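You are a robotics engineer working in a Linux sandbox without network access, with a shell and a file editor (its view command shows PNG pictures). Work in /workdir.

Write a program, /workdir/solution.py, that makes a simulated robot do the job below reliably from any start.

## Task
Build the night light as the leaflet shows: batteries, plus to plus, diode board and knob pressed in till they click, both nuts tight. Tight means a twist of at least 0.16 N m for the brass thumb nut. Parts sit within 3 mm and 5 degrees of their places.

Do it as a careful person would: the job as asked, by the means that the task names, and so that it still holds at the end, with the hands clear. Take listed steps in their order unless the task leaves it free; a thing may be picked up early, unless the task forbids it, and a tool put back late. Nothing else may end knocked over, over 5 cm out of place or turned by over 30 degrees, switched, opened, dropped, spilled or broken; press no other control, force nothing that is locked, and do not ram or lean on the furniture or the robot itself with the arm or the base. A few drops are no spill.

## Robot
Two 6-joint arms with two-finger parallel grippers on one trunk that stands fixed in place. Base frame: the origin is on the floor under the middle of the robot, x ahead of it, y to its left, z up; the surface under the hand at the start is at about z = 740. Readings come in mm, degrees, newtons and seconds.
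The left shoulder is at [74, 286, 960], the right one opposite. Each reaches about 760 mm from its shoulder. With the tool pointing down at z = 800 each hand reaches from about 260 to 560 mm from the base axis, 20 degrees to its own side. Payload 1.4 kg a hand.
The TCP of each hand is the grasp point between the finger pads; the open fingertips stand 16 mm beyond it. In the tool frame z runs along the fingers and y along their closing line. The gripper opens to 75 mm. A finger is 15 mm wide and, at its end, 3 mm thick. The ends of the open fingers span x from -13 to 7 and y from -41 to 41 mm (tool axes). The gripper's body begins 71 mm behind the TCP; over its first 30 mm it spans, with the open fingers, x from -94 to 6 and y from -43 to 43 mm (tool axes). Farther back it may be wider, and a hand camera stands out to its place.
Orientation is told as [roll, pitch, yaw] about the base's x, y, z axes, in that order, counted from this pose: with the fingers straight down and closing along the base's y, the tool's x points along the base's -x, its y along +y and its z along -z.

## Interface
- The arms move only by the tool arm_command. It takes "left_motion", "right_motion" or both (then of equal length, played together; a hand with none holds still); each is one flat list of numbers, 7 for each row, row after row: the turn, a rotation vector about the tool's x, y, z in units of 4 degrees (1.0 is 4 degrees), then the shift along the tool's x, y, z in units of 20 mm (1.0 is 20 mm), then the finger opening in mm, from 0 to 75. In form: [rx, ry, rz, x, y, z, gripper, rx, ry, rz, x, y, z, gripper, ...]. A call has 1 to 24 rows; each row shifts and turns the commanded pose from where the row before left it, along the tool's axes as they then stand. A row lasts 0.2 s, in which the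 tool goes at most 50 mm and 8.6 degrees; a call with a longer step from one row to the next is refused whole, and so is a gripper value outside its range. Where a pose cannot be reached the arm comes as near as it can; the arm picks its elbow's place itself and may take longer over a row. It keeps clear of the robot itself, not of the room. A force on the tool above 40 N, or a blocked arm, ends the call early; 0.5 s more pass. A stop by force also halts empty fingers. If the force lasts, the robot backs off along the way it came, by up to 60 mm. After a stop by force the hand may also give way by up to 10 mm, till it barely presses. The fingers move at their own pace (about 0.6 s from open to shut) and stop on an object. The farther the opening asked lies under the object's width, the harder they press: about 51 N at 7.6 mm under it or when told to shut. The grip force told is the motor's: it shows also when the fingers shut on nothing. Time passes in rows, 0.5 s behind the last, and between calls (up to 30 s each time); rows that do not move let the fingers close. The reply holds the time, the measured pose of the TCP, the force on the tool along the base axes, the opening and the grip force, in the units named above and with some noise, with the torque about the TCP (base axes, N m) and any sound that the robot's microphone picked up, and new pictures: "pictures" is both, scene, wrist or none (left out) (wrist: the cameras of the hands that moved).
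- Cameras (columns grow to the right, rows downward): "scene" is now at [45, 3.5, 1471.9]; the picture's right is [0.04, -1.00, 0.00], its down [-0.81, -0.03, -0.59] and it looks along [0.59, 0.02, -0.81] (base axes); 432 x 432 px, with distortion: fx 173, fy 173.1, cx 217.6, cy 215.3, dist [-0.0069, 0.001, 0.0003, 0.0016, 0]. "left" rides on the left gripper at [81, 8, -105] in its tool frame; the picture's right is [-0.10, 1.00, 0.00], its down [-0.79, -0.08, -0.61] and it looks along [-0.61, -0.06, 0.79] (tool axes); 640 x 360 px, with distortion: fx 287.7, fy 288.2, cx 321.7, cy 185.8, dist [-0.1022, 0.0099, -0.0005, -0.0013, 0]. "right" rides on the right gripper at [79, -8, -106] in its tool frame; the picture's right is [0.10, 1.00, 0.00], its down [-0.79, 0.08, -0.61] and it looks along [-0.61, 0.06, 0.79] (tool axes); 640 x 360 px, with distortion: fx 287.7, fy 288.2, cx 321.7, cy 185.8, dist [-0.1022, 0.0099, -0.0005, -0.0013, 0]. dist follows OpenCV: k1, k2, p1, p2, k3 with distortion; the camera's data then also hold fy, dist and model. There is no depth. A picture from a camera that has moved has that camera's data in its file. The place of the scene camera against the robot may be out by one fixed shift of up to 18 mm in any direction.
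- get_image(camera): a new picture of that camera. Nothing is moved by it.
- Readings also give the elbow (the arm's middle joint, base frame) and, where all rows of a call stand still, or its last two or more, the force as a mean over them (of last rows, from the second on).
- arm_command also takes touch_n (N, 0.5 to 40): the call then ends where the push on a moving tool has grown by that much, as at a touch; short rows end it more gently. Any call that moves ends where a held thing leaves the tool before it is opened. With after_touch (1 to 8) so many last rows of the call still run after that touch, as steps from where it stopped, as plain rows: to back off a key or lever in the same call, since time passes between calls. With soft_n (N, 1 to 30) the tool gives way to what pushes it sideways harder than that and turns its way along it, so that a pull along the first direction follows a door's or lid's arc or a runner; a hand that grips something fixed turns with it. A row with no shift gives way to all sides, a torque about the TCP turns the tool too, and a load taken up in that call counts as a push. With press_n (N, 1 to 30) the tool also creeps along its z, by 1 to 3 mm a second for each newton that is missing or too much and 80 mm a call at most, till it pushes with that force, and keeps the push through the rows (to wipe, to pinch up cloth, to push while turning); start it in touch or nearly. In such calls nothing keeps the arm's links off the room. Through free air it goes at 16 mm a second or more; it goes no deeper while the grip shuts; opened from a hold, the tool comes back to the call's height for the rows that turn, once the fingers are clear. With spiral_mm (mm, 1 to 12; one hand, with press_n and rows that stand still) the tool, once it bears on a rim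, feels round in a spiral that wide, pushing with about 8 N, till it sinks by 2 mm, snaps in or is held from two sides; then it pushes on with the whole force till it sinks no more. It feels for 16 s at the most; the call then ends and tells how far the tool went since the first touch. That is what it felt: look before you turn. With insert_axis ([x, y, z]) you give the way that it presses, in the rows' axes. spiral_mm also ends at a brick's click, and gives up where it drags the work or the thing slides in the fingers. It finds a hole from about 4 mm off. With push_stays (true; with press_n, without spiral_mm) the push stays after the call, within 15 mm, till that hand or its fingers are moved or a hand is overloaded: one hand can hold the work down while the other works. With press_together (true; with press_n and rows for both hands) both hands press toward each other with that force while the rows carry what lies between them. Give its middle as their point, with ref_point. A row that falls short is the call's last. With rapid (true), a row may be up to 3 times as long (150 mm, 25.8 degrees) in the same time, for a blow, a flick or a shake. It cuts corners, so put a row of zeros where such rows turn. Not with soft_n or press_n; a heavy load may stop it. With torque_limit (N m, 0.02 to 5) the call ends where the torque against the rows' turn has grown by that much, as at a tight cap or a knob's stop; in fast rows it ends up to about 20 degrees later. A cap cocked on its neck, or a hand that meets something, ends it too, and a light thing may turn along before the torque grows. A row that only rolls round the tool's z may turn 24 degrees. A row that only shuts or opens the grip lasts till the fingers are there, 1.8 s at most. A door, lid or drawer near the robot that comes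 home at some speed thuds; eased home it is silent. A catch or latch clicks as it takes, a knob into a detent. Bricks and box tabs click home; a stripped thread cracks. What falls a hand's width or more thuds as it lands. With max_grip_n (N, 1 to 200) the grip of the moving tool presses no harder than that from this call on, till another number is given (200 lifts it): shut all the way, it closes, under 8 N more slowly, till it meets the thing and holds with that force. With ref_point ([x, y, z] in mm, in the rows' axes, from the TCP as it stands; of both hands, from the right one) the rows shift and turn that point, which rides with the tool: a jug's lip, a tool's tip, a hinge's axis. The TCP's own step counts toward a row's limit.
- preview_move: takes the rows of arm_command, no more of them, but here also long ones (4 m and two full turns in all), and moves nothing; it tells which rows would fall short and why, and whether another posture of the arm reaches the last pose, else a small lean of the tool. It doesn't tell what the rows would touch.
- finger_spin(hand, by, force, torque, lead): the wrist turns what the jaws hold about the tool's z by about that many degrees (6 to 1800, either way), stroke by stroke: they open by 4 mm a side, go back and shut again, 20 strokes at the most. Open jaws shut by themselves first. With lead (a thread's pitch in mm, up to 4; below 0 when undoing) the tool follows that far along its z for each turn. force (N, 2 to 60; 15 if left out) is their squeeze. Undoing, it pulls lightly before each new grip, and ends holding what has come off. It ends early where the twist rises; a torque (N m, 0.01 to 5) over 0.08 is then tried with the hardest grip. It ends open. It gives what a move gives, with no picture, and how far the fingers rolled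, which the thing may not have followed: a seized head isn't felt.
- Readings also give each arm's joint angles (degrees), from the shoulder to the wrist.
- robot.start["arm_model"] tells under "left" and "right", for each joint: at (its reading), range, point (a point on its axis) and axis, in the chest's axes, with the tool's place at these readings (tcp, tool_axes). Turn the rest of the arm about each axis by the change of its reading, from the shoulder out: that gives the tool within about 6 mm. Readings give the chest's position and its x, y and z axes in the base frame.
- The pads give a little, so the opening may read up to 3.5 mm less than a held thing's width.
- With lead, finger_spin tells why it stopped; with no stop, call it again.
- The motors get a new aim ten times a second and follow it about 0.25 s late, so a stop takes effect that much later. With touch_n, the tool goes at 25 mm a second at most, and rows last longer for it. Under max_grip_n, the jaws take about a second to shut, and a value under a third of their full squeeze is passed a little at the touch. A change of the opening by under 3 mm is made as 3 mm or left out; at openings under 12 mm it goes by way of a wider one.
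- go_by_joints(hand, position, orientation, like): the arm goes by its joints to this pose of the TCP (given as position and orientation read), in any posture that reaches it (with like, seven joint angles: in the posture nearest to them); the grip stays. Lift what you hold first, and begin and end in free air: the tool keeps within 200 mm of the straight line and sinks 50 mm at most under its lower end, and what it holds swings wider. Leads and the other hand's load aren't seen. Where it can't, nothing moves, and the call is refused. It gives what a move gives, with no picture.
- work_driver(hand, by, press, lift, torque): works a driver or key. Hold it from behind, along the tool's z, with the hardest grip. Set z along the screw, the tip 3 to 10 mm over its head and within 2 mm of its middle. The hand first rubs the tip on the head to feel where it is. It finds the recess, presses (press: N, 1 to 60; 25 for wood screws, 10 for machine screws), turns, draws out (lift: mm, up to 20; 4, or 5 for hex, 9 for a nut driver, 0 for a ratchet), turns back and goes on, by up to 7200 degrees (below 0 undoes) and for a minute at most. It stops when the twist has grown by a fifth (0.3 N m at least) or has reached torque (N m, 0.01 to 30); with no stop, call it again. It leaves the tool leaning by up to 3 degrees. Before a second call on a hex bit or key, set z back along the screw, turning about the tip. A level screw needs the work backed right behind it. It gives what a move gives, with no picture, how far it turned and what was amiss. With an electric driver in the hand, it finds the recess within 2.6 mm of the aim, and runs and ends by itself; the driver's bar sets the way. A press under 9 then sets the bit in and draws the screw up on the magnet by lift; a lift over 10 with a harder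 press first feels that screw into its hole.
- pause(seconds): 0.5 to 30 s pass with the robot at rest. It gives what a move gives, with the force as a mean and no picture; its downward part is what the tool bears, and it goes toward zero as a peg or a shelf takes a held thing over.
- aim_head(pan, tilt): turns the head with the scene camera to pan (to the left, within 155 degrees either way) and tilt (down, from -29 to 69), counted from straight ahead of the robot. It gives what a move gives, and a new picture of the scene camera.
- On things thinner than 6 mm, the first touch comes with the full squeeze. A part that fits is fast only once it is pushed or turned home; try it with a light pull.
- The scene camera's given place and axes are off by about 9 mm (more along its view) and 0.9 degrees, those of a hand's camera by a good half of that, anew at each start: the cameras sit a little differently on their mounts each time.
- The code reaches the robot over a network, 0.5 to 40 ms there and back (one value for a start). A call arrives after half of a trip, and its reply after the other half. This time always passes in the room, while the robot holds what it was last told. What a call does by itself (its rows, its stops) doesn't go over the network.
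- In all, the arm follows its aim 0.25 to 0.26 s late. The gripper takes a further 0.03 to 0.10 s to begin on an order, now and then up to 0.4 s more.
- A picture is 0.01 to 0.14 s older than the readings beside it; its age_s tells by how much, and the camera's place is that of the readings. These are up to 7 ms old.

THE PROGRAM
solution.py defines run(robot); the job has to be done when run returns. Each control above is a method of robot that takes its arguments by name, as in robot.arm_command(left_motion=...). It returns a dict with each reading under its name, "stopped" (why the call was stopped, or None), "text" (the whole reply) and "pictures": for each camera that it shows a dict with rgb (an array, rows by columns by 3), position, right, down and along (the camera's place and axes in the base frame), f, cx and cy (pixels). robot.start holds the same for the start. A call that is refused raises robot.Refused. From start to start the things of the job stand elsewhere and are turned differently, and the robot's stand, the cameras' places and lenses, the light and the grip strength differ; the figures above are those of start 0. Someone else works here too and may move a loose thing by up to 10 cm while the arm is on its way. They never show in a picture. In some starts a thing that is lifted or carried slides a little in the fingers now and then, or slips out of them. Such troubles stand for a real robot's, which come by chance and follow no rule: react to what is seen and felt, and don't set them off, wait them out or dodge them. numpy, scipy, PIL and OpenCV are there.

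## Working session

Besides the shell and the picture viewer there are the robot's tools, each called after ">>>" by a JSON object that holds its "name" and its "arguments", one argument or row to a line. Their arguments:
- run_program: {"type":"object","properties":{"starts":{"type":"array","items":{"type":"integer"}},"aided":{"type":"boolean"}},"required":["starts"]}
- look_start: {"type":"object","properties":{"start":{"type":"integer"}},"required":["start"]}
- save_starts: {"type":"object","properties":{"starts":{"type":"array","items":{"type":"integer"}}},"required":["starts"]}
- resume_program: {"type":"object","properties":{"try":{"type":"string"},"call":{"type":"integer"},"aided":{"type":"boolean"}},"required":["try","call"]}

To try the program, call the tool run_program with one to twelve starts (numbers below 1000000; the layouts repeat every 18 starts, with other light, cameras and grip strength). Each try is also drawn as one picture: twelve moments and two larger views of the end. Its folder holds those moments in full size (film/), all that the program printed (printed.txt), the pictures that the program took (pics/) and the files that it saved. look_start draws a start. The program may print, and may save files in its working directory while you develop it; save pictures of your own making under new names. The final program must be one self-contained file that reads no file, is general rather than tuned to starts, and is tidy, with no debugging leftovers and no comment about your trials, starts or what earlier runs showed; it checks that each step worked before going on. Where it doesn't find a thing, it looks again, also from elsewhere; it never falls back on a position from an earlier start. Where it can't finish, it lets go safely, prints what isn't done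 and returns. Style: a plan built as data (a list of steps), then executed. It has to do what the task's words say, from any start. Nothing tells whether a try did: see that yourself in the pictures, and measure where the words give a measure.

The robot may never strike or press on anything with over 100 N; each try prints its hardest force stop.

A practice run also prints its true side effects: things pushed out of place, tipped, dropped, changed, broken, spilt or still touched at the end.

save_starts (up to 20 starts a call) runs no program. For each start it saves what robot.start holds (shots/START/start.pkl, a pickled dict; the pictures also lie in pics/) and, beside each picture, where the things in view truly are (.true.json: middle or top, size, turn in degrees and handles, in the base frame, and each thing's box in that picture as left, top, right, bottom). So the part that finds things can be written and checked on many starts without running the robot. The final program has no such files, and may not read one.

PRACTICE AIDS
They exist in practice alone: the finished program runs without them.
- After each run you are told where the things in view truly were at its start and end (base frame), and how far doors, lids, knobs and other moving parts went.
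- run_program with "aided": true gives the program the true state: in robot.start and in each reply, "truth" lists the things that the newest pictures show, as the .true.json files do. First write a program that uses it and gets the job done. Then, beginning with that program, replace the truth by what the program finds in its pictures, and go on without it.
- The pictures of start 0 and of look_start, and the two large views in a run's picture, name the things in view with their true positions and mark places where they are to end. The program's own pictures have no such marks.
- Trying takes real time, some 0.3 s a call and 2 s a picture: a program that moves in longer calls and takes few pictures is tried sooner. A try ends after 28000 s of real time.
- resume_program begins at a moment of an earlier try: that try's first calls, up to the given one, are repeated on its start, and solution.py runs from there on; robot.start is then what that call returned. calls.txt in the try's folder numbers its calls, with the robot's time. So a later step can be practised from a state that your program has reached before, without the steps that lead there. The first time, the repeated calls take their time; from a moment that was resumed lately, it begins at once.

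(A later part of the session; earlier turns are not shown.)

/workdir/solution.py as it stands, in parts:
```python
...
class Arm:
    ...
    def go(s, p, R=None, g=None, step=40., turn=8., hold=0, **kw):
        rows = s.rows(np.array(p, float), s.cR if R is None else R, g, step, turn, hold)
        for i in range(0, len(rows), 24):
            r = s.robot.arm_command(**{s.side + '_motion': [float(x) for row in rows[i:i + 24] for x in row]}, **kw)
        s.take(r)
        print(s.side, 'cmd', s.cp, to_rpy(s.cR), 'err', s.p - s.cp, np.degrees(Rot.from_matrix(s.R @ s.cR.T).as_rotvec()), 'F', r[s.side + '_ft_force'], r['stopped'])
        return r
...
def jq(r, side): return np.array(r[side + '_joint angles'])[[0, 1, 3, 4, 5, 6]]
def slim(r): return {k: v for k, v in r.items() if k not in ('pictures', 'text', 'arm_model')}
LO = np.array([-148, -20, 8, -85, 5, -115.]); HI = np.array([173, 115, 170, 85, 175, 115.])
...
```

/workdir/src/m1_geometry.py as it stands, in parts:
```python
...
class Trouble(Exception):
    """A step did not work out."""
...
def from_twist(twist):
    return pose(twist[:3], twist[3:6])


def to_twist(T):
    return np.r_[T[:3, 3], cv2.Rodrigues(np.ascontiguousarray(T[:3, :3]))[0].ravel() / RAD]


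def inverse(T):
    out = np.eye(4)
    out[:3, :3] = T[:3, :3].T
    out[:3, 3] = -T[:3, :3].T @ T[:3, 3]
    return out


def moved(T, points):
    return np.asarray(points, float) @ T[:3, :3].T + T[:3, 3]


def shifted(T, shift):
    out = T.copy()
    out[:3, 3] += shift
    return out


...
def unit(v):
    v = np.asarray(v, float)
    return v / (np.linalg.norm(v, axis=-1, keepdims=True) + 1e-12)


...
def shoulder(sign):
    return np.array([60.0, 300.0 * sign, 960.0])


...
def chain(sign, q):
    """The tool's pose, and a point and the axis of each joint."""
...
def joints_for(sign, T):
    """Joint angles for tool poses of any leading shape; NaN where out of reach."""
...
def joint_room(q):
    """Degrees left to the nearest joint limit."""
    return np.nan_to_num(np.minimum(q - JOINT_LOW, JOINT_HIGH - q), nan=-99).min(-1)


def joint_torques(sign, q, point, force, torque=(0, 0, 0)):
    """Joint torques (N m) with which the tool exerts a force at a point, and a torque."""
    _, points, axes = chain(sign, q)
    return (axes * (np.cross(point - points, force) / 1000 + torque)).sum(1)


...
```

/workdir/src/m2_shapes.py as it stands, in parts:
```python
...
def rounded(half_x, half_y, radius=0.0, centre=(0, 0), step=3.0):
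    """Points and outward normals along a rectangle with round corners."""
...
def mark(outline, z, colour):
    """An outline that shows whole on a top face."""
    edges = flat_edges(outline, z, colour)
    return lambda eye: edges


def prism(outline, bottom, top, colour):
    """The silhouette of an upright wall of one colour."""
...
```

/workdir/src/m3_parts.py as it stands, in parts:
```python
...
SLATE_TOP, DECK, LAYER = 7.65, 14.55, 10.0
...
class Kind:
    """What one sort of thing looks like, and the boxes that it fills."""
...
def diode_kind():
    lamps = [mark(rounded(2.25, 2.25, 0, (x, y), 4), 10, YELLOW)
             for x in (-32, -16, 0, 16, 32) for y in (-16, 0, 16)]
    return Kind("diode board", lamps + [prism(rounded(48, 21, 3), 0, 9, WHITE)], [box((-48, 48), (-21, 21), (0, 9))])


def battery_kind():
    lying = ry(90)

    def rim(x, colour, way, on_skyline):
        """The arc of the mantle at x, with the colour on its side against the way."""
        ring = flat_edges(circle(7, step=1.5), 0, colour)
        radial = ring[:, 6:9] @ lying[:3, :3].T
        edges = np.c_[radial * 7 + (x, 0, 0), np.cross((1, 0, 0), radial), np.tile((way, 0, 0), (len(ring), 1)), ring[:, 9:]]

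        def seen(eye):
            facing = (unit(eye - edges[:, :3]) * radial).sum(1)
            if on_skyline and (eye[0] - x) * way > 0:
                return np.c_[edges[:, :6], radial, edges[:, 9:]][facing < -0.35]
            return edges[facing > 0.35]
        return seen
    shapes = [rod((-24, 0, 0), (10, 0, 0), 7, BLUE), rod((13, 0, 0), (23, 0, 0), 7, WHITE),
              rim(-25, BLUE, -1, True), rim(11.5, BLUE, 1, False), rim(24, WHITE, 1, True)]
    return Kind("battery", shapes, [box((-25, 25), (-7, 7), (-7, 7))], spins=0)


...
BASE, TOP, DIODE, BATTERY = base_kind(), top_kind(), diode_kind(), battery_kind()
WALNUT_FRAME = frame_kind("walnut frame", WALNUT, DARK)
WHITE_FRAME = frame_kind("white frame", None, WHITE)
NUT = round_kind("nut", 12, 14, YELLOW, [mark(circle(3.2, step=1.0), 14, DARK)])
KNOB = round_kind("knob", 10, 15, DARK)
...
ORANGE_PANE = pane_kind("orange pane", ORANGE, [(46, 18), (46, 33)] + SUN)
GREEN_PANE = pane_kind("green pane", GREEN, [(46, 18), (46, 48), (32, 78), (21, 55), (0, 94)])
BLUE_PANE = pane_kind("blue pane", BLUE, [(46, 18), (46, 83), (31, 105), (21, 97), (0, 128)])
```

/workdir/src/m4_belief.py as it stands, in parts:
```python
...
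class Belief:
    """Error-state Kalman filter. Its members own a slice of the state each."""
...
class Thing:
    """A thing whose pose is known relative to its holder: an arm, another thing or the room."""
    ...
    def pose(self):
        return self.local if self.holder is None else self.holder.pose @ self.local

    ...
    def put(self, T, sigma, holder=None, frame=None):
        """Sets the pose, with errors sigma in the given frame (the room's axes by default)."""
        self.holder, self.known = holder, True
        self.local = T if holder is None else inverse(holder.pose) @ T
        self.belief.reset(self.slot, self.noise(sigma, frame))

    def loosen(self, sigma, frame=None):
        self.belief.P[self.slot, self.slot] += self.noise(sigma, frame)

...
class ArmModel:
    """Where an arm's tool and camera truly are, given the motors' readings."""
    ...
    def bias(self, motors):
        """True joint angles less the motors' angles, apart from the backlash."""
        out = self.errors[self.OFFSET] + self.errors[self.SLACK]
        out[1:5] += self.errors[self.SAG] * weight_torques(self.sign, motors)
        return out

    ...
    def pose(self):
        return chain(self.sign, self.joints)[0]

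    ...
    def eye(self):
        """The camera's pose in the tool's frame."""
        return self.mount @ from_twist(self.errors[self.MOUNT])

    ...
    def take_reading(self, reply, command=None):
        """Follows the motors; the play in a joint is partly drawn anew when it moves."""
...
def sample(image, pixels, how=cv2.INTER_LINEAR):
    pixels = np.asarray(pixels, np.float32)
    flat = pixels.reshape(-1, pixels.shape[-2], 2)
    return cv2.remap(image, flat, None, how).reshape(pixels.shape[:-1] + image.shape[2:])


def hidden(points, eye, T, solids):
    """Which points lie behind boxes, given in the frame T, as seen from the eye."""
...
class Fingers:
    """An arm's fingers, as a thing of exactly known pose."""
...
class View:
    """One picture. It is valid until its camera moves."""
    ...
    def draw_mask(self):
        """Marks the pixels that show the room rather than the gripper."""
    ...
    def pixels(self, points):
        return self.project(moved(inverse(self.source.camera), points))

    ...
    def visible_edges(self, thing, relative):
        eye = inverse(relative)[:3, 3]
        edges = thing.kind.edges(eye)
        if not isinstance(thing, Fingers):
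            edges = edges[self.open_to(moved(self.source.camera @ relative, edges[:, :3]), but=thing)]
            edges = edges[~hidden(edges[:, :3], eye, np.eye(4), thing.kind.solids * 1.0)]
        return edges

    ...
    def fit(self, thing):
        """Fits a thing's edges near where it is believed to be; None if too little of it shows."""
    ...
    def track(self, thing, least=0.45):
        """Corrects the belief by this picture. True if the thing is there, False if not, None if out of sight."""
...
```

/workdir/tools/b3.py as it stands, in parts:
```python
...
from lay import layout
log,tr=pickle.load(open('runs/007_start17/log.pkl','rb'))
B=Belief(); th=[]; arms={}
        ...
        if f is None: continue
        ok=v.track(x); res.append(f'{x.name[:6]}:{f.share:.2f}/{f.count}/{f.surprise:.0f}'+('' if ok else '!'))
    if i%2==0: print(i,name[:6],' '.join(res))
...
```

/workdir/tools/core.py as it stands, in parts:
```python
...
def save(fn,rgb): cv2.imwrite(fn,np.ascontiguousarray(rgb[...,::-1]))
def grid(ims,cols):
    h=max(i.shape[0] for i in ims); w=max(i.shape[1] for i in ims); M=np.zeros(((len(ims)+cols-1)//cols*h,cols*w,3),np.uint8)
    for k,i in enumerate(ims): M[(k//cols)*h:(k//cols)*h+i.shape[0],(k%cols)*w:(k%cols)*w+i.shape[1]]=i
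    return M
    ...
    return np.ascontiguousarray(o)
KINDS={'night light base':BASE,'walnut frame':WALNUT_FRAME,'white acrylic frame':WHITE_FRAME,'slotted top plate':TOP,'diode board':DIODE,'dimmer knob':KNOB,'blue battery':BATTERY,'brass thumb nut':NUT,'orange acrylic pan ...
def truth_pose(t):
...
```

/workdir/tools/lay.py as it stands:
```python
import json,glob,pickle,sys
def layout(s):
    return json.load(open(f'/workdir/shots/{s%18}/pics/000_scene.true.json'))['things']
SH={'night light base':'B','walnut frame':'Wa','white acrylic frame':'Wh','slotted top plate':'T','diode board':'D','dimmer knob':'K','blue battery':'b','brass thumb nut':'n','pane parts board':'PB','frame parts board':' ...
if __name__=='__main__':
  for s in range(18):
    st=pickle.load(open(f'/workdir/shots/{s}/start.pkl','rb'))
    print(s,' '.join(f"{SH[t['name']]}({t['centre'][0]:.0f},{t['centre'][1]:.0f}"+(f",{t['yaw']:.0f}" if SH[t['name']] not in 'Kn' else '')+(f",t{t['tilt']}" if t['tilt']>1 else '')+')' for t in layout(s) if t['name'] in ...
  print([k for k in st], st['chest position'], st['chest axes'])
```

View /workdir/view/a.png

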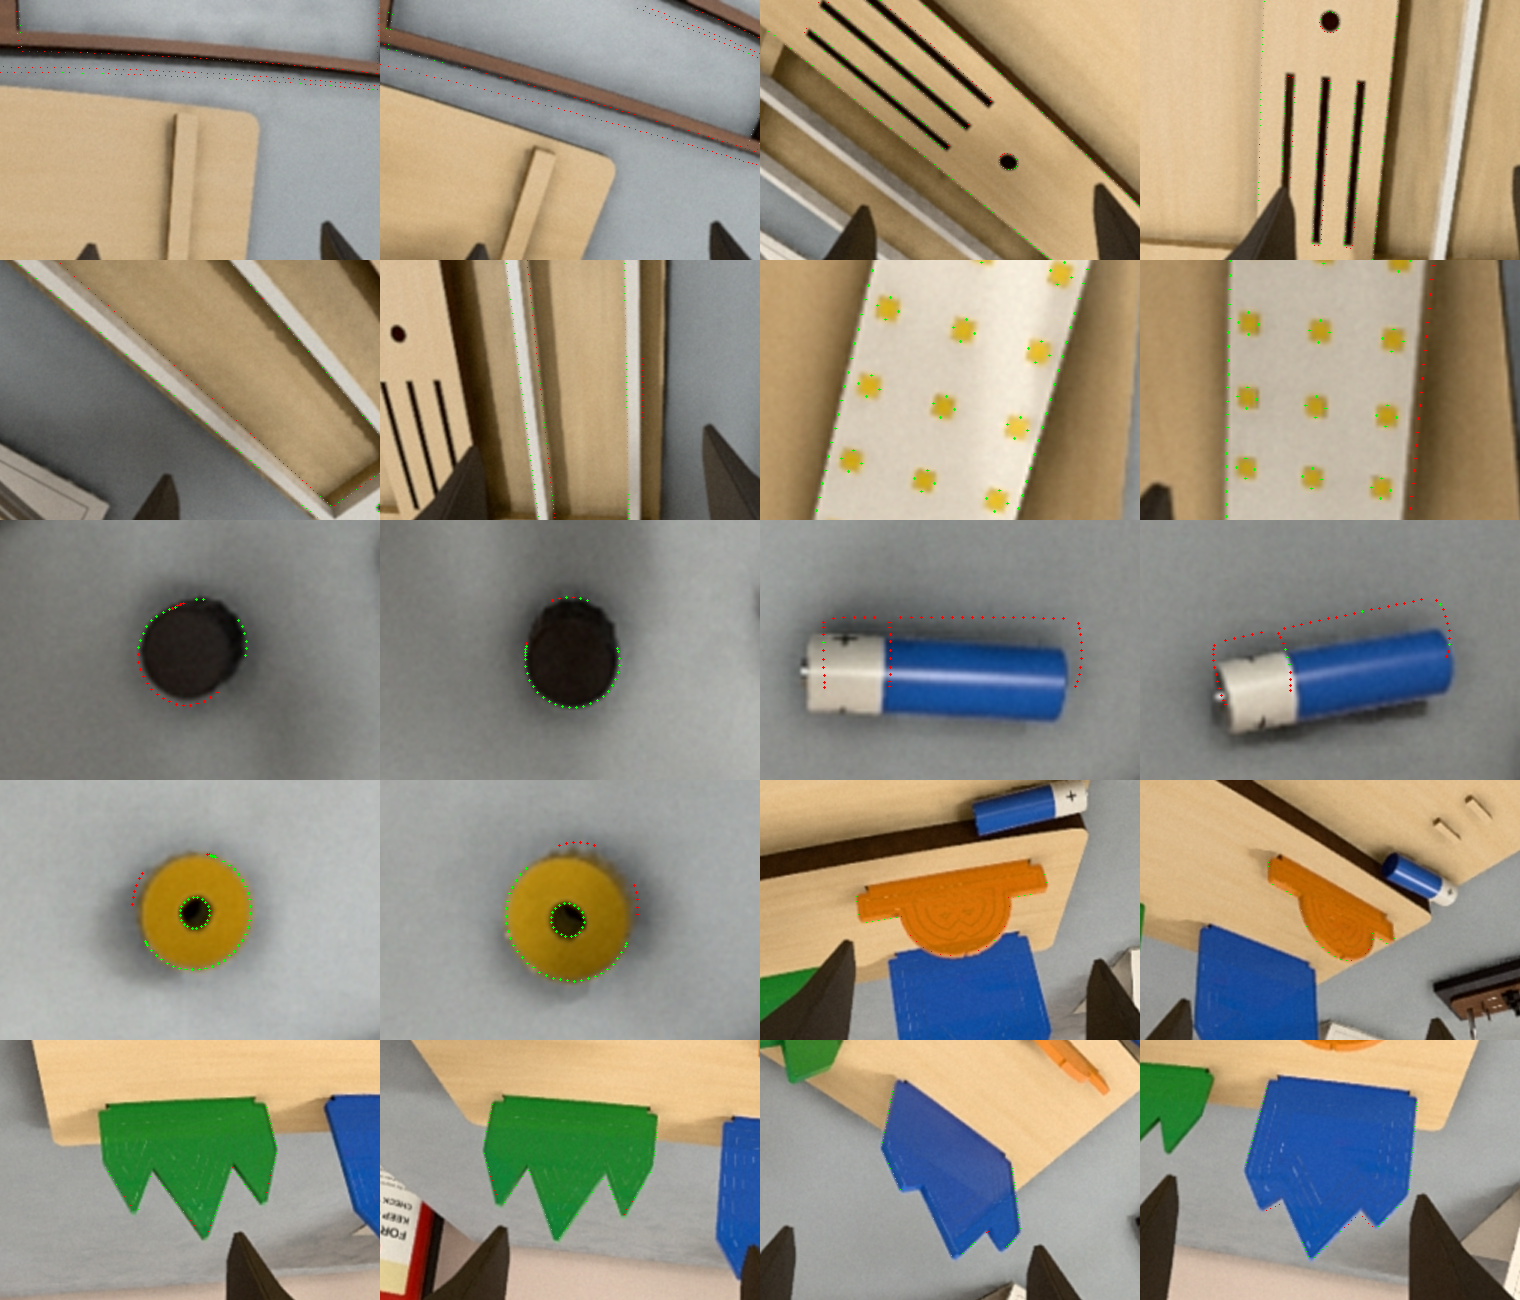

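```bash
cd /workdir; python3 - <<'E'
import re
s=open('src/m4_belief.py').read()
s=s.replace("""            edges = edges[~hidden(edges[:, :3], eye, np.eye(4), thing.kind.solids * 1.0)]
""","""            if thing.kind.spins is None:
                edges = edges[~hidden(edges[:, :3], eye, np.eye(4), thing.kind.solids)]
""")
open('src/m4_belief.py','w').write(s)
s=open('src/m3_parts.py').read()
s=s.replace("[prism(rounded(48, 21, 3), 0, 9, WHITE)]","[mark(rounded(48, 21, 3), 9, WHITE)]")
s=s.replace("rim(11.5, BLUE, 1, False), rim(24, WHITE, 1, True)","rim(9.5, BLUE, 1, False), rim(23.5, WHITE, 1, True)").replace("rod((-24, 0, 0), (10, 0, 0), 7, BLUE), rod((13, 0, 0), (23, 0, 0), 7, WHITE)","rod((-24, 0, 0), (8, 0, 0), 7, BLUE), rod((11, 0, 0), (23, 0, 0), 7, WHITE)")
open('src/m3_parts.py','w').write(s)
E
cat > src/m5_arm.py <<'E'


# -------------------------------------------------------------------- arms

class Arm(ArmModel):
    """Drives one arm in joint space, making up for its calibration errors and its friction."""

    def __init__(self, robot, belief, side):
        super().__init__(belief, side, robot.start, robot.start["pictures"][side])
        self.robot, self.reply = robot, robot.start
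        self.command, self.grip, self.load, self.adrift = self.motors.copy(), 75.0, None, True
        self.droop = np.array([0.0, -0.3, 0.25, -0.2, 0.0, 0.0])
        self.friction = np.array([0.5, 1.7, 0.9, 1.1, 1.2, 0.7])

    def anchor(self):
        """Makes the robot's commanded pose known again. The hand has to be in free air."""
        self.take_reading(self.reply)
        self.reply = self.robot.go_by_joints(hand=self.side, position=list(self.reply[self.side + "_position"]),
                                             orientation=list(self.reply[self.side + "_orientation"]))
        self.command, self.adrift = self.motors.copy(), False
        self.take_reading(self.reply)

    def motors_for(self, joints):
        return joints - self.bias(joints - self.errors[self.OFFSET])

    def room(self, T):
        """Degrees left to the nearest joint limit at tool poses of any leading shape."""
        return joint_room(joints_for(self.sign, T) - self.bias(self.motors))

    def play(self, commands, grip=None, picture=False, **options):
        """Sends joint commands as rows; one row each, unless the step is too long for one."""
        self.grip = self.grip if grip is None else float(np.clip(grip, 0, 75))
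        rows, last, longest = [], self.command, 3 if options.get("rapid") else 1
        for command in np.clip(commands, JOINT_LOW - (5, 8, 12, 1.7, 5, 1.7), JOINT_HIGH + (5, 4, 5, 1.7, 5, 1.7)):
            for count in itertools.count(1):
                poses = [chain(self.sign, q)[0] for q in np.linspace(last, command, count + 1)]
                steps = np.array([to_twist(inverse(a) @ b) for a, b in zip(poses, poses[1:])])
                if (np.linalg.norm(steps.reshape(-1, 2, 3), axis=2) < np.array([48, 8.4]) * longest).all():
                    break
            rows += [[*(step[3:] / 4), *(step[:3] / 20), self.grip] for step in steps]
            last = command
        for first in range(0, len(rows), 24):
            motion = [float(v) for row in rows[first:first + 24] for v in row]
            shot = "wrist" if picture and first + 24 >= len(rows) else "none"
            self.reply = self.robot.arm_command(**{self.side + "_motion": motion}, pictures=shot, **options)
            if self.reply["stopped"]:
                self.lose_command()
                raise Trouble(f"the {self.side} arm {self.reply['stopped']}")
        self.command = last
        self.take_reading(self.reply, self.command - self.droop)

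    def lose_command(self):
        self.take_reading(self.reply)
        self.command, self.adrift = self.motors.copy(), True

    def follow(self, path, extra=0, learn=True, **options):
        """Follows true joint angles, leading each joint by its friction. Extra is added to the commands."""
        targets = np.array([self.motors_for(q) for q in path])
        commands, last, way = [], self.motors - self.BACKLASH * self.lag, np.zeros(6)
        run = np.zeros(6)
        for target in targets:
            step = target - last
            moving = abs(step) > 0.06
            run = np.where(moving, np.where(step * way > 0, run, 0) + abs(step), run)
            way, last = np.where(moving, np.sign(step), way), np.where(moving, target, last)
            held = np.where(way == 0, self.motors, target + self.BACKLASH * way)
            commands.append(held + self.droop + self.friction * way)
        commands = np.array(commands) + extra
        self.play([*commands, commands[-1]], **options)
        if learn:
            miss = np.where(run > 0.4, np.clip(held - self.motors, -0.8, 0.8), 0)
            self.droop += 0.5 * miss
            self.friction += 0.15 * miss * way

    def straight(self, goal, step=10.0, start=None):
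        """True joint angles along a straight line of the tool."""
        start = self.pose if start is None else start
        twist = to_twist(inverse(start) @ goal)
        count = int(max(np.linalg.norm(twist[:3]), np.linalg.norm(twist[3:]) * 4) / step) + 1
        path = joints_for(self.sign, np.array([start @ from_twist(twist * (k + 1) / count) for k in range(count)]))
        if joint_room(path - self.bias(self.motors)).min() < -1.5:
            raise Trouble(f"the {self.side} arm does not reach that far")
        return path

    def glide(self, goal, step=10.0, **options):
        self.follow(self.straight(goal, step), **options)

    def set_grip(self, opening, **options):
        self.play([self.command] * 2, grip=opening, **options)

    def bearing(self, joints, point, force):
        """What to add to the joint commands for the tool to press with a force at a point."""
        return joint_torques(self.sign, joints, point, np.asarray(force, float)) / STIFFNESS
E
cat > src/m6_planner.py <<'E'


# ---------------------------------------------------------------- planning

TIP = np.array([1.5, 0.0, 16.3])
WALL = Kind("leaflet", [], [box((0, 300), (-900, 900), (0, 400))])


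def hand_spheres(opening):
    """Centres and radii of spheres that cover the hand, in the tool's frame."""
    spheres = []
    for z, back, thick in ((14.8, -3, 3), (9, -8, 4.2), (1, -15, 5.5), (-10, -25, 7.5), (-22, -36, 11), (-36, -50, 17)):
        radius = thick / 2
        for x in np.linspace(7 - radius, back + radius * 0.4, int((7 - back) / (thick + 1)) + 2):
            spheres += [(x, way * (opening / 2 + radius), z, radius) for way in (1, -1)]
    wide = max(50, opening / 2 + 28) - 17
    spheres += [(x, y, -66, 19) for x in (-82, -58, -34, -10) for y in np.linspace(-wide, wide, 5)]
    spheres += [(-44, 0, z, 32) for z in (-100, -130)] + [(-44, 0, -180, 52), (80, 0, -107, 28), (30, 0, -118, 14)]
    return np.array(spheres)


def load_spheres(kind, in_tool):
    """Spheres that cover a held part, in the tool's frame."""
    spheres = []
    for low, high in kind.solids:
        radius = min(high - low) / 2
        ticks = [np.linspace(a + radius, b - radius, int((b - a - 2 * radius) / 12 + 0.99) + 1) for a, b in zip(low, high)]
        spheres += [(*moved(in_tool, p), radius) for p in itertools.product(*ticks)]
    return np.array(spheres)


def clearance(tools, spheres, things, table=True):
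    """For each tool pose, the least gap between the spheres and the things or the table."""
    tools = np.reshape(tools, (-1, 4, 4))
    centres = spheres[:, :3] @ tools[:, :3, :3].transpose(0, 2, 1) + tools[:, None, :3, 3]
    gaps = centres[..., 2] - TABLE_Z if table else np.full(centres.shape[:2], 99.0)
    for thing in things:
        if thing.known:
            local = moved(inverse(thing.pose), centres)
            solids = thing.kind.solids
            near = (np.maximum(solids[:, 0].min(0) - local, local - solids[:, 1].max(0)).max(-1) < spheres[:, 3] + 30)
            outside = np.maximum(solids[:, 0] - local[near][:, None], local[near][:, None] - solids[:, 1])
            gap = np.linalg.norm(np.maximum(outside, 0), axis=-1) + np.minimum(outside.max(-1), 0)
            gaps[near] = np.minimum(gaps[near], gap.min(-1, initial=99))
    return np.minimum((gaps - spheres[:, 3]).min(1), 30)


def between(start, goal, step=1.0):
    """Joint angles from one posture to another, about 30 mm or 7 degrees times step apart."""
    count = int((abs(goal - start) / (3.5, 4, 5, 6, 7, 7.5)).max() / step) + 1
    return np.linspace(start, goal, count + 1)[1:]


def raised(sign, joints, height):
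    """A posture with the tool so much higher, drawn back and tipped outward as far as need be."""
    tool = chain(sign, joints)[0]
    outward = unit((tool[:3, 3] - shoulder(sign)) * (1, 1, 0))
    for effort in range(12):
        T = shifted(tool, (0, 0, height) - outward * 8 * effort)
        T[:3, :3] = pose(turn=np.cross(outward, (0, 0, 2.5 * effort)))[:3, :3] @ T[:3, :3]
        q = joints_for(sign, T)
        if joint_room(q) > 4:
            return q
    return joints


def route(arm, goal, things):
    """A path of true joint angles to the goal that keeps the hand and its load clear."""
    spheres = hand_spheres(max(arm.opening, arm.grip))
    if arm.load:
        spheres = np.r_[spheres, load_spheres(arm.load.kind, arm.load.local)]
    things = [thing for thing in things if thing is not arm.load]
    start, best = arm.joints, None
    ends = np.array([chain(arm.sign, q)[0] for q in (start, goal)])
    end_gaps = clearance(ends, spheres, things)
    for up, down in sorted(itertools.product((0, 30, 70, 120, 180), repeat=2), key=sum):
        corners = [start, raised(arm.sign, start, up), raised(arm.sign, goal, down), goal]
        legs = [(a, b) for a, b in zip(corners, corners[1:]) if abs(a - b).max() > 0.01] or [(start, goal)]
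        tools = np.array([chain(arm.sign, q)[0] for a, b in legs for q in between(a, b, 0.5)])
        away = np.linalg.norm(tools[:, None, :3, 3] - ends[:, :3, 3], axis=2)
        wanted = np.minimum((end_gaps - 2 + 0.2 * away).min(1), 25)
        spare = (clearance(tools, spheres, things) - wanted).min()
        if best is None or spare > best[0]:
            best = spare, legs
        if spare >= 0:
            break
    if best[0] < -15:
        raise Trouble(f"there is no free way for the {arm.side} arm")
    return np.concatenate([between(a, b, 0.8 if arm.load else 1.0) for a, b in best[1]])


class Grasp:
    """A pose of the tool in a part's frame, with the part's width between the pads."""

    def __init__(self, tip, yaw, tilt, width, cost=0.0, lean=0.0):
        lifted = np.add(tip, (0, 0, 5.4 * abs(np.sin(tilt * RAD))))
        self.tool = at(*lifted, yaw) @ DOWN @ rx(lean) @ ry(tilt) @ pose(-TIP)
        self.width, self.tilt, self.cost = width, tilt, cost + abs(tilt) / 12 + abs(lean) / 2
E
cat > src/z_debug.py <<'E'


# ---- development only
import pickle as _pickle, traceback as _tb
np.set_printoptions(precision=2, suppress=True, linewidth=200)
class Recorder:
    def __init__(s, robot):
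        s._r, s.start, s.Refused, s.log, s.truth, s.n = robot, robot.start, robot.Refused, [], {}, 0
        s._note('start', {}, robot.start)
    def _note(s, name, kw, r):
        c = {k: v for k, v in r.items() if k != 'pictures'}
        c['pictures'] = {k: dict(p, rgb=cv2.imencode('.png', p['rgb'], [cv2.IMWRITE_PNG_COMPRESSION, 1])[1].tobytes()) for k, p in (r.get('pictures') or {}).items()}
        s.log.append((name, kw, c)); s.n = len(s.log) - 1
    def __getattr__(s, name):
        def call(**kw):
            try: r = getattr(s._r, name)(**kw)
            except s.Refused as e:
                s.log.append((name, kw, str(e))); raise
            s._note(name, kw, r); return r
        return call
_run = run
def run(robot):
    rec = Recorder(robot)
    try: _run(rec)
    finally: _pickle.dump(rec.log, open('log.pkl', 'wb'))
E
cat >> tools/core.py <<'E'
class EndOfLog(BaseException): pass
class Replay:
    class Refused(Exception): pass
    def __init__(s,d,stop=None):
        s.log=pickle.load(open(d+'/log.pkl','rb')); s.n=0; s.stop=stop; s.start=s.get(0)
    def get(s,i):
        r=s.log[i][2]
        if isinstance(r,str): raise s.Refused(r)
        return dict(r,pictures={k:dict(p,rgb=cv2.imdecode(np.frombuffer(p['rgb'],np.uint8),1)) for k,p in r['pictures'].items()})
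    def __getattr__(s,name):
        def call(**kw):
            s.n+=1
            if s.n>=len(s.log) or (s.stop and s.n>s.stop): raise EndOfLog()
            if s.log[s.n][0]!=name: print('DIVERGED',s.n,name,s.log[s.n][0]); raise EndOfLog()
            return s.get(s.n)
        return call
E
cat > tools/pics.py <<'E'
# pics.py run cols scale crop(x0,y0,x1,y1|-) idx...   montage of logged pictures by call index
from core import *
R=Replay(glob.glob('/workdir/runs/'+sys.argv[1]+'*')[0]); cols=int(sys.argv[2]); sc=float(sys.argv[3]); crop=[0,0,640,360] if sys.argv[4]=='-' else [int(x) for x in sys.argv[4].split(',')]
have=[i for i,l in enumerate(R.log) if not isinstance(l[2],str) and l[2]['pictures']]; out=[]
for a in sys.argv[5:]:
    idx=[i for i in have if int(a.split(':')[0])<=i<=int(a.split(':')[1])] if ':' in a else [min(have,key=lambda i:abs(i-int(a)))]
    for i in idx:
        for k,p in R.get(i)['pictures'].items():
            o=cv2.resize(p['rgb'][crop[1]:crop[3],crop[0]:crop[2]],None,fx=sc,fy=sc,interpolation=cv2.INTER_CUBIC if sc>1 else cv2.INTER_AREA)
            o=(255*(o/255.)**.8).astype(np.uint8); cv2.putText(o,f'{i}{k[0]}',(2,12),0,.45,(255,0,0),1); out.append(o)
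save('/workdir/view/a.png',grid(out,cols))
E
cat > tools/t_common.py <<'E'


# ---- test helpers (aided)
KINDS={'night light base':BASE,'walnut frame':WALNUT_FRAME,'white acrylic frame':WHITE_FRAME,'slotted top plate':TOP,'diode board':DIODE,'dimmer knob':KNOB,'blue battery':BATTERY,'brass thumb nut':NUT,'orange acrylic pane':ORANGE_PANE,'green acrylic pane':GREEN_PANE,'blue acrylic pane':BLUE_PANE,
 'pane parts board':Kind('pane board',[],[box((-135,135),(-130,130),(0,6)),box((-125,125),(0,115),(0,20))]),'frame parts board':Kind('frame board',[],[box((-135,135),(-130,130),(0,6))])}
def truth_pose(t):
    c=t['centre']; n=t['name']
    if n=='night light base': return at(c[0],c[1],744,t['yaw'])
    return at(c[0],c[1],c[2]-(0 if n=='blue battery' else t['size'][2]/2),t['yaw'])
class W: pass
def setup(robot,lay):
    w=W(); w.robot=robot; w.B=Belief(); w.things=[]
    w.arms={s:Arm(robot,w.B,s) for s in ('left','right')}; w.by={}
    for t in lay:
        if t['name'] in KINDS:
            x=Thing(w.B,KINDS[t['name']]); x.full=t['name']; x.put(truth_pose(t),[1.5,1.5,.7,1,1,1] if x.kind is not BASE else [1,1,.3,.05,.05,.5]); w.things.append(x); w.by.setdefault(x.name,[]).append(x)
    w.base=w.by['base'][0]; w.seen=[x for x in w.things if x.kind.shapes]
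    return w
def look(w,a,things,fingers=False,quiet=False):
    v=View(a,a.reply['pictures'][a.side],w.things); res=[]
    if fingers: v.track(Fingers(a)); v.draw_mask()
    for x in things:
        f=v.fit(x); ok=v.track(x); res.append(f'{x.name[:6]}:'+(f'{f.share:.2f}/{f.count}/{f.surprise:.1f}' if f else '-')+('' if ok else '!'))
    if not quiet: print(f' [{w.robot.n}]',' '.join(res))
    return v
def travel(w,a,T,**kw): a.follow(route(a,joints_for(a.sign,T),w.things),**kw)
def gaze(a,target,dist,yaw,tilt=0):
    R=rz(yaw)@DOWN@ry(tilt); ray=unit([0,-.3,1]); c=R@a.eye
    return shifted(R,target-moved(c,ray*dist))
def park(w,a,**kw): travel(w,a,at(290,a.sign*400,950,a.sign*20)@DOWN,**kw)
def calibrate(w,a):
    a.anchor(); d=w.base.position-shoulder(a.sign); phi=np.arctan2(d[1],d[0])/RAD
    for k,(dist,yaw,tilt) in enumerate(((280,0,0),(220,70,0),(200,-70,0),(190,20,15),(170,-30,-10))):
        T=gaze(a,w.base.position,dist,phi+yaw,tilt)
        if a.room(T)<3: continue
        travel(w,a,T,picture=True,grip=75 if k!=1 else 32); look(w,a,[w.base],fingers=k<3,quiet=True)
    print(a.side,a.errors[:19])
def tr(w,a,name,near=None):
    c=[t for t in a.reply.get('truth') or [] if t['name']==name]
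    if not c: return None
    t=min(c,key=lambda t:np.linalg.norm(np.array(t['centre'])-a.pose[:3,3])); return t['centre'],t['yaw'],t['tilt']
def force(a): return np.array(a.reply[a.side+'_ft_force'])
def sounds(a): return [l for l in a.reply['text'].split('\n') if 'sound' in l or 'click' in l or 'heard' in l]
E
cat > tools/mk.sh <<'E'
#!/bin/bash
# mk.sh test.py start  -> test build
cd /workdir; (cat src/m[1-6]*.py tools/t_common.py; python3 -c "
import sys; sys.path.insert(0,'tools')
from lay import layout
print('LAY=',[{k:t[k] for k in ('name','centre','size','yaw')} for t in layout($2)])"; cat $1 src/z_debug.py) > solution.py; python3 -m py_compile solution.py
E
chmod +x tools/mk.sh
cat > tools/t1.py <<'E'
def pick(w,a,x,g,gap=8,squeeze=0,**kw):
    T=x.pose@g.tool; travel(w,a,shifted(T,(0,0,45)),picture=True,grip=min(75,g.width+2*gap)); look(w,a,[x])
    for h in (20,0):
        a.glide(shifted(x.pose@g.tool,(0,0,h)),step=6,picture=True); look(w,a,[x]); print('  err',to_twist(inverse(x.pose@g.tool)@a.pose))
    a.set_grip(squeeze,**kw); a.set_grip(squeeze); print('  grip',a.opening,a.reply[a.side+'_grip_force'])
    rel=inverse(a.pose)@x.pose; rel[1,3]=(inverse(g.tool))[1,3]
    x.put(a.pose@rel,[1,.5,1,1.5,2,1.5],holder=a,frame=a.pose); a.load=x
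    a.glide(shifted(a.pose,(0,0,30)),step=6,picture=True); look(w,a,[x]); print('  in hand',to_twist(x.local@g.tool),a.opening)
def choose(w,a,x,grasps,goals,gap=8):
    best=None
    for g in grasps:
        for goal in goals:
            Ts=np.array([x.pose@g.tool,shifted(x.pose@g.tool,(0,0,45)),w.base.pose@goal@g.tool,shifted(w.base.pose@goal@g.tool,(0,0,45))])
            room=a.room(Ts).min()
            if room<2: continue
            c=clearance(Ts[:2],hand_spheres(min(75,g.width+2*gap)),[t for t in w.things if t is not x],table=False).min()
            sc=g.cost+max(0,10-room)*.3+max(0,2-c)
            if best is None or sc<best[0]: best=(sc,g,goal,room,c)
    print('choose',x.name,best[0],best[1].tilt,best[3:]); return best[1:3]
def off(w,x,goal): return to_twist(inverse(w.base.pose@goal)@x.pose)
def aim(w,x,goal,h): return shifted(w.base.pose@goal,(0,0,h))@inverse(x.local)
def approach(w,a,x,goal,hs):
    travel(w,a,aim(w,x,goal,hs[0]),picture=True); look(w,a,[w.base,x]); print('  off',off(w,x,goal))
    for h in hs[1:]:
        a.glide(aim(w,x,goal,h),step=4,picture=True); look(w,a,[w.base,x]); print('  h',h,'off',off(w,x,goal),force(a))
def press(w,a,x,goal,fs):
    for f in fs:
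        T=aim(w,x,goal,0); path=a.straight(T,3); path=np.r_[path,path[-1:],path[-1:]]
        a.follow(path,extra=a.bearing(path[-1],(w.base.pose@goal)[:3,3],(0,0,-f)),learn=False,picture=True); x.loosen([.3,.1,.5,.3,1,.3],a.pose)
        look(w,a,[w.base,x]); print('  f',f,'off',off(w,x,goal),force(a),sounds(a),tr(w,a,x.full),'hand',to_twist(x.local)[:3])
def release(w,a,x,width,gap=2.5,up=45):
    a.follow([a.joints],learn=False); a.set_grip(width+2*gap); x.put(x.pose,[.5,.5,1,1,1,1],holder=w.base); a.load=None
    a.glide(shifted(a.pose,(0,0,up)),step=6,picture=True); look(w,a,[w.base,x]); print('  released',to_twist(x.local),tr(w,a,x.full),tr(w,a,'night light base'))
E
cat > tools/t2.py <<'E'
def run(robot):
    w=setup(robot,LAY); L,R=w.arms['left'],w.arms['right']
    calibrate(w,L); park(w,L); calibrate(w,R); a=R
    for x,v,u in zip(w.by['battery'],(11.5,-11.5),(0,0)):
        gs=[Grasp((u,0,-3.5),yaw,t,14) for yaw in (0,180) for t in (0,-10,10,-20,20)]
        g,goal=choose(w,a,x,gs,[at(-62,v,DECK+7+1)]); pick(w,a,x,g)
        approach(w,a,x,goal,(45,30,20,14)); press(w,a,x,goal,(0,4,8,14,20,26)); release(w,a,x,14,2)
    x=w.by['diode board'][0]
    gs=[Grasp((0,0,2.5),yaw,t,42) for yaw in (0,180) for t in (0,-10,10,-20,20)]
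    g,goal=choose(w,a,x,gs,[at(41,0,DECK,0),at(41,0,DECK,180)]); pick(w,a,x,g)
    approach(w,a,x,goal,(50,30,20,13)); press(w,a,x,goal,(0,4,8,14,20,26)); release(w,a,x,42,4)
    for yaw in (-30,60,130):
        T=gaze(a,w.base.position,170,yaw,0)
        if a.room(T)>2: travel(w,a,T,picture=True,grip=75); look(w,a,w.seen)
    for x in w.by['battery']+w.by['diode board']: print(x.name,to_twist(x.local))
E
cat tools/t1.py tools/t2.py > /tmp/t.py; tools/mk.sh /tmp/t.py 17
```

```text
(no output)
```

>>> {"name": "run_program", "arguments": {
  "starts": [17],
  "aided": true
}}

```text
start 17: the program ran to its end; ended at 166 s after 73 calls; force stops 0; side effects: light base is still touched; picture: runs/012_start17/film.png
truly, at the start (base frame, mm): night light base middle [366.0, -11.0, 769.0], turned 167.0 degrees; walnut frame middle [306.0, 451.0, 755.0], turned -86.0 degrees; white acrylic frame middle [503.0, 332.0, 761.0], turned -97.0 degrees; slotted top plate middle [414.0, 343.0, 761.0], turned -97.0 degrees; orange acrylic pane middle [432.0, -261.0, 775.0], turned -87.0 degrees; green acrylic pane middle [514.0, -385.0, 793.0], turned -87.0 degrees; blue acrylic pane middle [507.0, -257.0, 810.0], turned -87.0 degrees; diode board middle [329.0, -362.0, 751.0], turned 81.0 degrees; dimmer knob middle [336.0, -151.0, 747.0], turned -100.0 degrees; blue battery middle [399.0, -223.0, 753.0], turned 101.0 degrees; blue battery middle [269.0, -157.0, 747.0], turned -148.0 degrees; brass thumb nut middle [233.0, -311.0, 747.0], turned 168.0 degrees; brass thumb nut middle [244.0, -435.0, 747.0], turned 56.0 degrees; pane parts board middle [416.0, -328.0, 750.0], turned -87.0 degrees; frame parts board middle [414.0, 343.0, 748.0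], turned -97.0 degrees
truly, at the end (base frame, mm): night light base middle [248.0, -149.0, 778.0], turned -142.0 degrees; walnut frame middle [306.0, 451.0, 755.0], turned -86.0 degrees; white acrylic frame middle [503.0, 332.0, 761.0], turned -97.0 degrees; slotted top plate middle [414.0, 343.0, 761.0], turned -97.0 degrees; orange acrylic pane middle [432.0, -261.0, 775.0], turned -87.0 degrees; green acrylic pane middle [514.0, -384.0, 793.0], turned -87.0 degrees; diode board middle [328.0, -11.0, 745.0], turned -12.0 degrees; dimmer knob middle [334.0, -147.0, 747.0], turned -101.0 degrees; blue battery middle [396.0, -222.0, 753.0], turned 96.0 degrees; blue battery middle [270.0, -157.0, 747.0], turned -141.0 degrees; brass thumb nut middle [244.0, -435.0, 747.0], turned 56.0 degrees; frame parts board middle [414.0, 343.0, 748.0], turned -97.0 degrees; pane parts board middle [416.0, -328.0, 750.0], turned -87.0 degrees; night light leaflet middle [705.0, 116.0, 873.0], turned -92.0 degrees
[51] diode :1.00/156/1.2
 [52] diode :1.00/156/2.4
  err [  0.94  -0.16 -17.59  -0.09   0.03   0.02]
 [53] diode :1.00/156/1.4
  err [ 0.58  1.12  0.66 -0.25  0.01  0.52]
  grip 41.6 51.2
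 [56] diode :0.93/111/0.2
  in hand [-0.26 -0.01 -0.93  0.14 -0.29 -0.48] 41.6
 [58] base:0.19/25/0.2! diode :0.88/106/1.1
  off [-5.83  1.3  47.92  0.01  1.06 -0.17]
 [59] base:0.28/42/1.3! diode :0.88/106/0.7
  h 30 off [ 3.07 -0.86 30.86  0.08 -0.79  0.38] [-1.1  0.5 -1. ]
 [60] base:0.18/23/1.5! diode :0.89/107/0.6
  h 20 off [ 1.03 -0.45 20.75  0.19 -0.15 -0.46] [ 0.1 -0.5  1.7]
 [61] base:0.19/26/1.5! diode :0.90/108/0.5
  h 13 off [ 0.35 -2.38 11.88 -0.55  0.3  -0.22] [-0.7 -0.5  0.7]
 [62] base:0.20/26/3.1! diode :0.99/120/0.3
  f 0 off [ 0.97  1.09  0.37  0.18  0.26 -0.26] [ 0.4 -0.2  0. ] [] ([330.0, -2.0, 761.0], -13.0, 0) hand [ 1.19 -0.09 17.86]
 [63] base:0.17/20/1.3! diode :1.00/121/0.3
  f 4 off [ 4.21 -2.52 -3.65 -0.36 -1.02 -0.2 ] [ 1.2  1.9 -1. ] [] ([332.0, -6.0, 757.0], -13.0, 1) hand [ 1.13 -0.09 17.9 ]
 [64] base:0.14/17/1.3! diode :1.00/121/0.3
  f 8 off [ 2.74 -2.14 -3.67 -0.45 -0.88 -0.05] [-2.1 -2.3 -1.5] [] ([331.0, -5.0, 757.0], -12.0, 1) hand [ 1.12 -0.08 17.89]
 [65] base:0.21/27/4.5! diode :1.00/121/0.3
  f 14 off [ 2.17 -3.12 -6.46 -0.81 -0.67  0.  ] [-2.1 -1.3 -0.6] [] ([330.0, -6.0, 755.0], -12.0, 1) hand [ 1.12 -0.08 17.89]
 [66] base:0.17/20/1.6! diode :-!
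  f 20 off [  1.94  -8.56 -15.48  -2.24  -0.59  -0.08] [-1.2 -1.3  4.9] [] ([328.0, -11.0, 746.0], -12.0, 2) hand [ 1.12 -0.08 17.89]
 [67] base:0.17/20/1.2! diode :-!
  f 26 off [  1.56  -8.7  -15.93  -2.29  -0.66  -0.04] [ 0.2  0.3 10.7] [] ([328.0, -11.0, 746.0], -12.0, 2) hand [ 1.12 -0.08 17.89]
 [70] base:0.17/34/0.1! diode :-!
  released [ 39.11   7.99  -0.46   1.05  -3.39 179.87] ([328.0, -11.0, 745.0], -12.0, 0) ([248.0, -149.0, 778.0], -142.0, 14)
 [71] base:0.12/26/1.7! walnut:-! white :-! top pl:-! orange:-! green :-! blue p:-! diode :-! knob:0.30/15/1.2! batter:0.00/0/0.0! batter:-! nut:-! nut:-!
 [72] base:0.11/39/0.9! walnut:-! white :-! top pl:-! orange:-! green :-! blue p:-! diode :-! knob:-! batter:0.04/1/1.7! batter:-! nut:-! nut:-!
 [73] base:0.17/45/1.2! walnut:-! white :0.69/42/2.6 top pl:0.86/64/0.6 orange:-! green :-! blue p:-! diode :1.00/41/2.9 knob:-! batter:0.00/0/0.0! batter:-! nut:-! nut:-!
battery [-55.19  13.3   11.12   0.51  -1.49   0.21]
battery [-51.17  16.39 -21.2    6.75  -1.98   0.16]
diode board [  38.57    8.84   -1.2    -1.06    2.51 -179.67]
```

```bash
cd /workdir; head -64 runs/012_start17/printed.txt | cut -c1-210; python3 - <<'E'
import pickle
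L=pickle.load(open('runs/012_start17/log.pkl','rb')); last={}
for i,(n,kw,r) in enumerate(L):
    for t in r.get('truth') or []:
        if t['name']=='night light base' and last.get('c')!=t['centre']: last['c']=t['centre']; print(i,r.get('time_s'),t['centre'],t['yaw'],t['tilt'])
E
```

```text
left [ 0.57 -0.82  0.08 -0.41  1.77 -1.22  0.07  0.09  0.91  0.48 -1.42 -0.55  0.79  0.3  -0.14  0.47  0.   -0.55  0.29]
right [ 1.27 -1.5   1.06 -2.22  1.54 -0.87  0.07  0.1   0.77  0.49  2.97 -1.3   8.93 -0.18 -0.18  0.38  0.19 -0.97  0.63]
choose battery 9.689608169668892 -10 (np.float64(25.54328529002761), np.float64(-6.856274836335558))
 [12] batter:0.93/63/1.6
 [13] batter:0.88/64/1.5
  err [ -3.15   0.77 -18.21   0.11   0.25   0.24]
 [14] batter:0.83/60/0.8
  err [ -2.33  -1.06 -10.13   0.18   0.11  -0.37]
  grip 0.0 40.4
 [17] batter:0.30/13/4.7!
  in hand [ 1.98  0.23  9.85  1.01 -0.1   0.45] 0.0
 [18] base:0.84/172/2.4 batter:0.30/11/2.8!
  off [ 1.63 -0.47 44.29  0.03 -0.06  0.68]
 [19] base:0.92/187/1.6 batter:0.36/16/2.7!
  h 30 off [ 0.99  0.79 28.46  0.34  0.16 -0.14] [-0.5  0.2  1. ]
 [20] base:0.93/188/1.6 batter:0.35/11/3.7!
  h 20 off [ 1.12  1.52 19.07  0.42 -0.08  0.12] [-0.2  1.2  0.8]
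 [21] base:0.91/183/1.5 batter:0.25/8/3.3!
  h 14 off [-0.09 -0.47 15.1  -0.12  0.15  0.11] [-0.3  0.5  0.8]
 [22] base:0.94/176/1.0 batter:0.29/6/2.6!
  f 0 off [ 0.22 -0.04 -4.05  0.04 -0.08 -0.07] [-0.2  0.   1.9] [] ([396.0, -222.0, 753.0], 96.0, 12) hand [ 3.01  0.   23.63]
 [23] base:0.94/176/1.6 batter:0.47/17/2.3
  f 4 off [ 5.95  3.64 -6.28  0.71 -2.4  -0.83] [-0.9 -0.1 -1.5] [] ([396.0, -222.0, 753.0], 96.0, 12) hand [ 6.52 -0.74 25.38]
 [24] base:0.96/178/1.2 batter:-!
  f 8 off [  7.35   5.71 -12.72   1.31  -1.6    0.09] [2.6 2.6 1.9] [] ([396.0, -222.0, 753.0], 96.0, 12) hand [ 6.52 -0.74 25.38]
 [25] base:0.95/177/1.2 batter:-!
  f 14 off [  7.29   5.7  -12.78   1.35  -1.56   0.12] [-3.7  0.3  3.1] [] ([396.0, -222.0, 753.0], 96.0, 12) hand [ 6.52 -0.74 25.38]
 [26] base:0.95/177/2.5 batter:-!
  f 20 off [  7.3    5.7  -12.79   1.42  -1.51   0.11] [-4.7  0.6  7.5] [] ([396.0, -222.0, 753.0], 96.0, 12) hand [ 6.52 -0.74 25.38]
 [27] base:0.96/178/2.5 batter:-!
  f 26 off [  7.27   5.7  -12.84   1.41  -1.55   0.13] [-1.3  0.7 16.2] [] ([396.0, -222.0, 753.0], 96.0, 12) hand [ 6.52 -0.74 25.38]
 [30] base:0.37/69/4.6! batter:-!
  released [-55.19  13.3   11.12   0.51  -1.49   0.21] ([396.0, -222.0, 753.0], 96.0, 12) ([365.0, -19.0, 788.0], 167.0, 3)
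choose battery 0.0 0 (np.float64(13.601600148048135), np.float64(24.952204731561615))
 [31] batter:0.15/11/3.2!
 [32] batter:0.15/11/1.5!
  err [-37.69  -3.95 -32.2    1.07  -7.88  -0.5 ]
 [33] batter:0.19/14/1.7!
  err [-35.19  -3.11 -27.34   1.05  -7.34  -0.5 ]
  grip 0.0 39.5
 [36] batter:0.06/4/4.4!
  in hand [39.15  0.07 20.25  0.21  7.61 -0.54] 0.0
 [38] base:0.03/5/0.8! batter:0.00/0/0.0!
  off [ 9.97  1.62 43.16  0.58 -1.67 -1.19]
 [39] base:0.01/1/0.2! batter:0.00/0/0.0!
  h 30 off [ 7.14  4.16 20.39  1.15 -1.84 -0.47] [ 0.2 -0.2  1.9]
 [40] base:0.03/5/0.6! batter:0.00/0/0.0!
  h 20 off [ 1.6   0.97 15.47  0.39 -0.58 -0.11] [ 5.   3.5 -0.7]
 [41] base:0.03/4/0.7! batter:0.00/0/0.0!
  h 14 off [ 1.07  2.03  9.7   0.45 -0.23 -0.15] [7.  3.3 0.9]
 [42] base:0.03/4/1.8! batter:0.00/0/0.0!
  f 0 off [ 5.28 -1.34 -1.35 -0.65 -1.08  0.18] [ 1.  -0.6  1.4] [] ([396.0, -222.0, 753.0], 96.0, 12) hand [42.33  0.   32.74]
 [43] base:0.03/4/0.8! batter:0.00/0/0.0!
  f 4 off [ 0.63  4.8  -9.98  1.32 -0.13 -0.07] [-4.9 -3.6  0.6] [] ([396.0, -222.0, 753.0], 96.0, 12) hand [42.33  0.   32.74]
 [44] base:0.04/5/0.1! batter:0.02/1/0.3!
  f 8 off [ 0.45  3.67 -9.07  1.05 -0.11 -0.03] [ 2.   1.2 -0.8] [] ([396.0, -222.0, 753.0], 96.0, 12) hand [42.33  0.   32.74]
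 [45] base:0.03/4/0.6! batter:0.02/1/0.1!
  f 14 off [  0.66   4.67 -10.12   1.23  -0.14  -0.11] [1.  1.1 1.4] [] ([396.0, -222.0, 753.0], 96.0, 12) hand [42.33  0.   32.74]
 [46] base:0.06/9/0.7! batter:-!
  f 20 off [  4.84  13.82 -27.55   3.33  -0.86  -0.26] [-3.4 -2.6  1.1] [] ([396.0, -222.0, 753.0], 96.0, 12) hand [42.33  0.   32.74]
 [47] base:0.05/7/1.0! batter:-!
  f 26 off [  6.97  22.   -45.82   5.45  -1.35  -0.11] [-3.9 -1.2  3.2] [] ([396.0, -222.0, 753.0], 96.0, 12) hand [42.33  0.   32.74]
 [50] base:0.02/3/0.5! batter:-!
  released [-51.17  16.39 -21.2    6.75  -1.98   0.16] ([396.0, -222.0, 753.0], 96.0, 12) ([248.0, -149.0, 778.0], -142.0, 15)
0 0.0 [366.0, -11.0, 769.0] 167.0 0
29 75.1 [366.0, -12.0, 769.0] 167.0 0
30 77.4 [365.0, -19.0, 788.0] 167.0 3
31 80.4 [253.0, -156.0, 785.0] -149.0 5
32 82.8 [253.0, -155.0, 781.0] -149.0 3
33 85.4 [252.0, -155.0, 781.0] -149.0 3
34 86.6 [249.0, -149.0, 782.0] -146.0 9
36 89.6 [248.0, -149.0, 778.0] -142.0 14
```

```bash
cd /workdir; cat > tools/b4.py <<'E'
from core import *
from lay import layout
log,tr=pickle.load(open('runs/007_start17/log.pkl','rb'))
B=Belief(); th=[]; arms={}; PB=at(416,-328,740,-87); FB=at(414,343,740,-97)
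for t in layout(17):
    if t['name'] in KINDS and t['name'][:3] not in ('wal',):
        x=Thing(B,KINDS[t['name']]); T=truth_pose(t); x.put(T,[.3,.3,.3,.1,.1,.3]); th.append(x)
off={'left':[0.09,-0.96,-0.33,-0.17,1.34,-0.91],'right':[1.2,0.61,-1.15,-0.95,1.09,-2.15]}
acc={}
def rect(v,T,z,s=2.5):
    xs=np.arange(-145,145,1/s); X,Y=np.meshgrid(xs,-xs); P=moved(T,np.stack([X,Y,X*0+z],-1)); px=v.pixels(P)
    o=sample(v.rgb,px).astype(np.float32); o[(sample(v.free,px)==0)|(moved(inverse(v.source.camera),P)[...,2]<30)]=np.nan; return o
for rep in (0,1):
  for i in list(range(60,72))+list(range(60)):
    side,name,r,im=log[i]
    if side not in arms: arms[side]=ArmModel(B,side,r,im); arms[side].errors[:6]=off[side]; B.P[arms[side].slot,arms[side].slot][:6,:6]=np.eye(6)*.8
    a=arms[side]; a.take_reading(r); v=View(a,im,th)
    if i>=60: v.track(Fingers(a))
    ok=[v.track(x,.6) for x in th]
    if rep and any(ok) and i<60:
        for k,(T,z) in enumerate(((PB,6),(PB,20),(FB,6),(FB,16))):
            if (k<2)==(side=='right'): acc.setdefault(k,[]).append(rect(v,T,z).astype(np.float16))
import warnings; warnings.simplefilter('ignore'); out=[]
for k in range(4):
    o=np.ascontiguousarray(np.nan_to_num(np.nanmedian(np.array(acc[k][:30],np.float32),0)).astype(np.uint8))
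    for t in range(-140,141,20):
        p=int((t+145)*2.5); cv2.line(o,(p,0),(p,8),(255,0,0)); cv2.putText(o,str(t),(p-12,20),0,.35,(255,0,0)); cv2.line(o,(0,p),(8,p),(255,0,0)); cv2.putText(o,str(-t),(10,p+4),0,.35,(255,0,0))
    out.append(o)
save('view/a.png',grid(out,2))
E
python3 tools/b4.py
```

```text
(no output)
```

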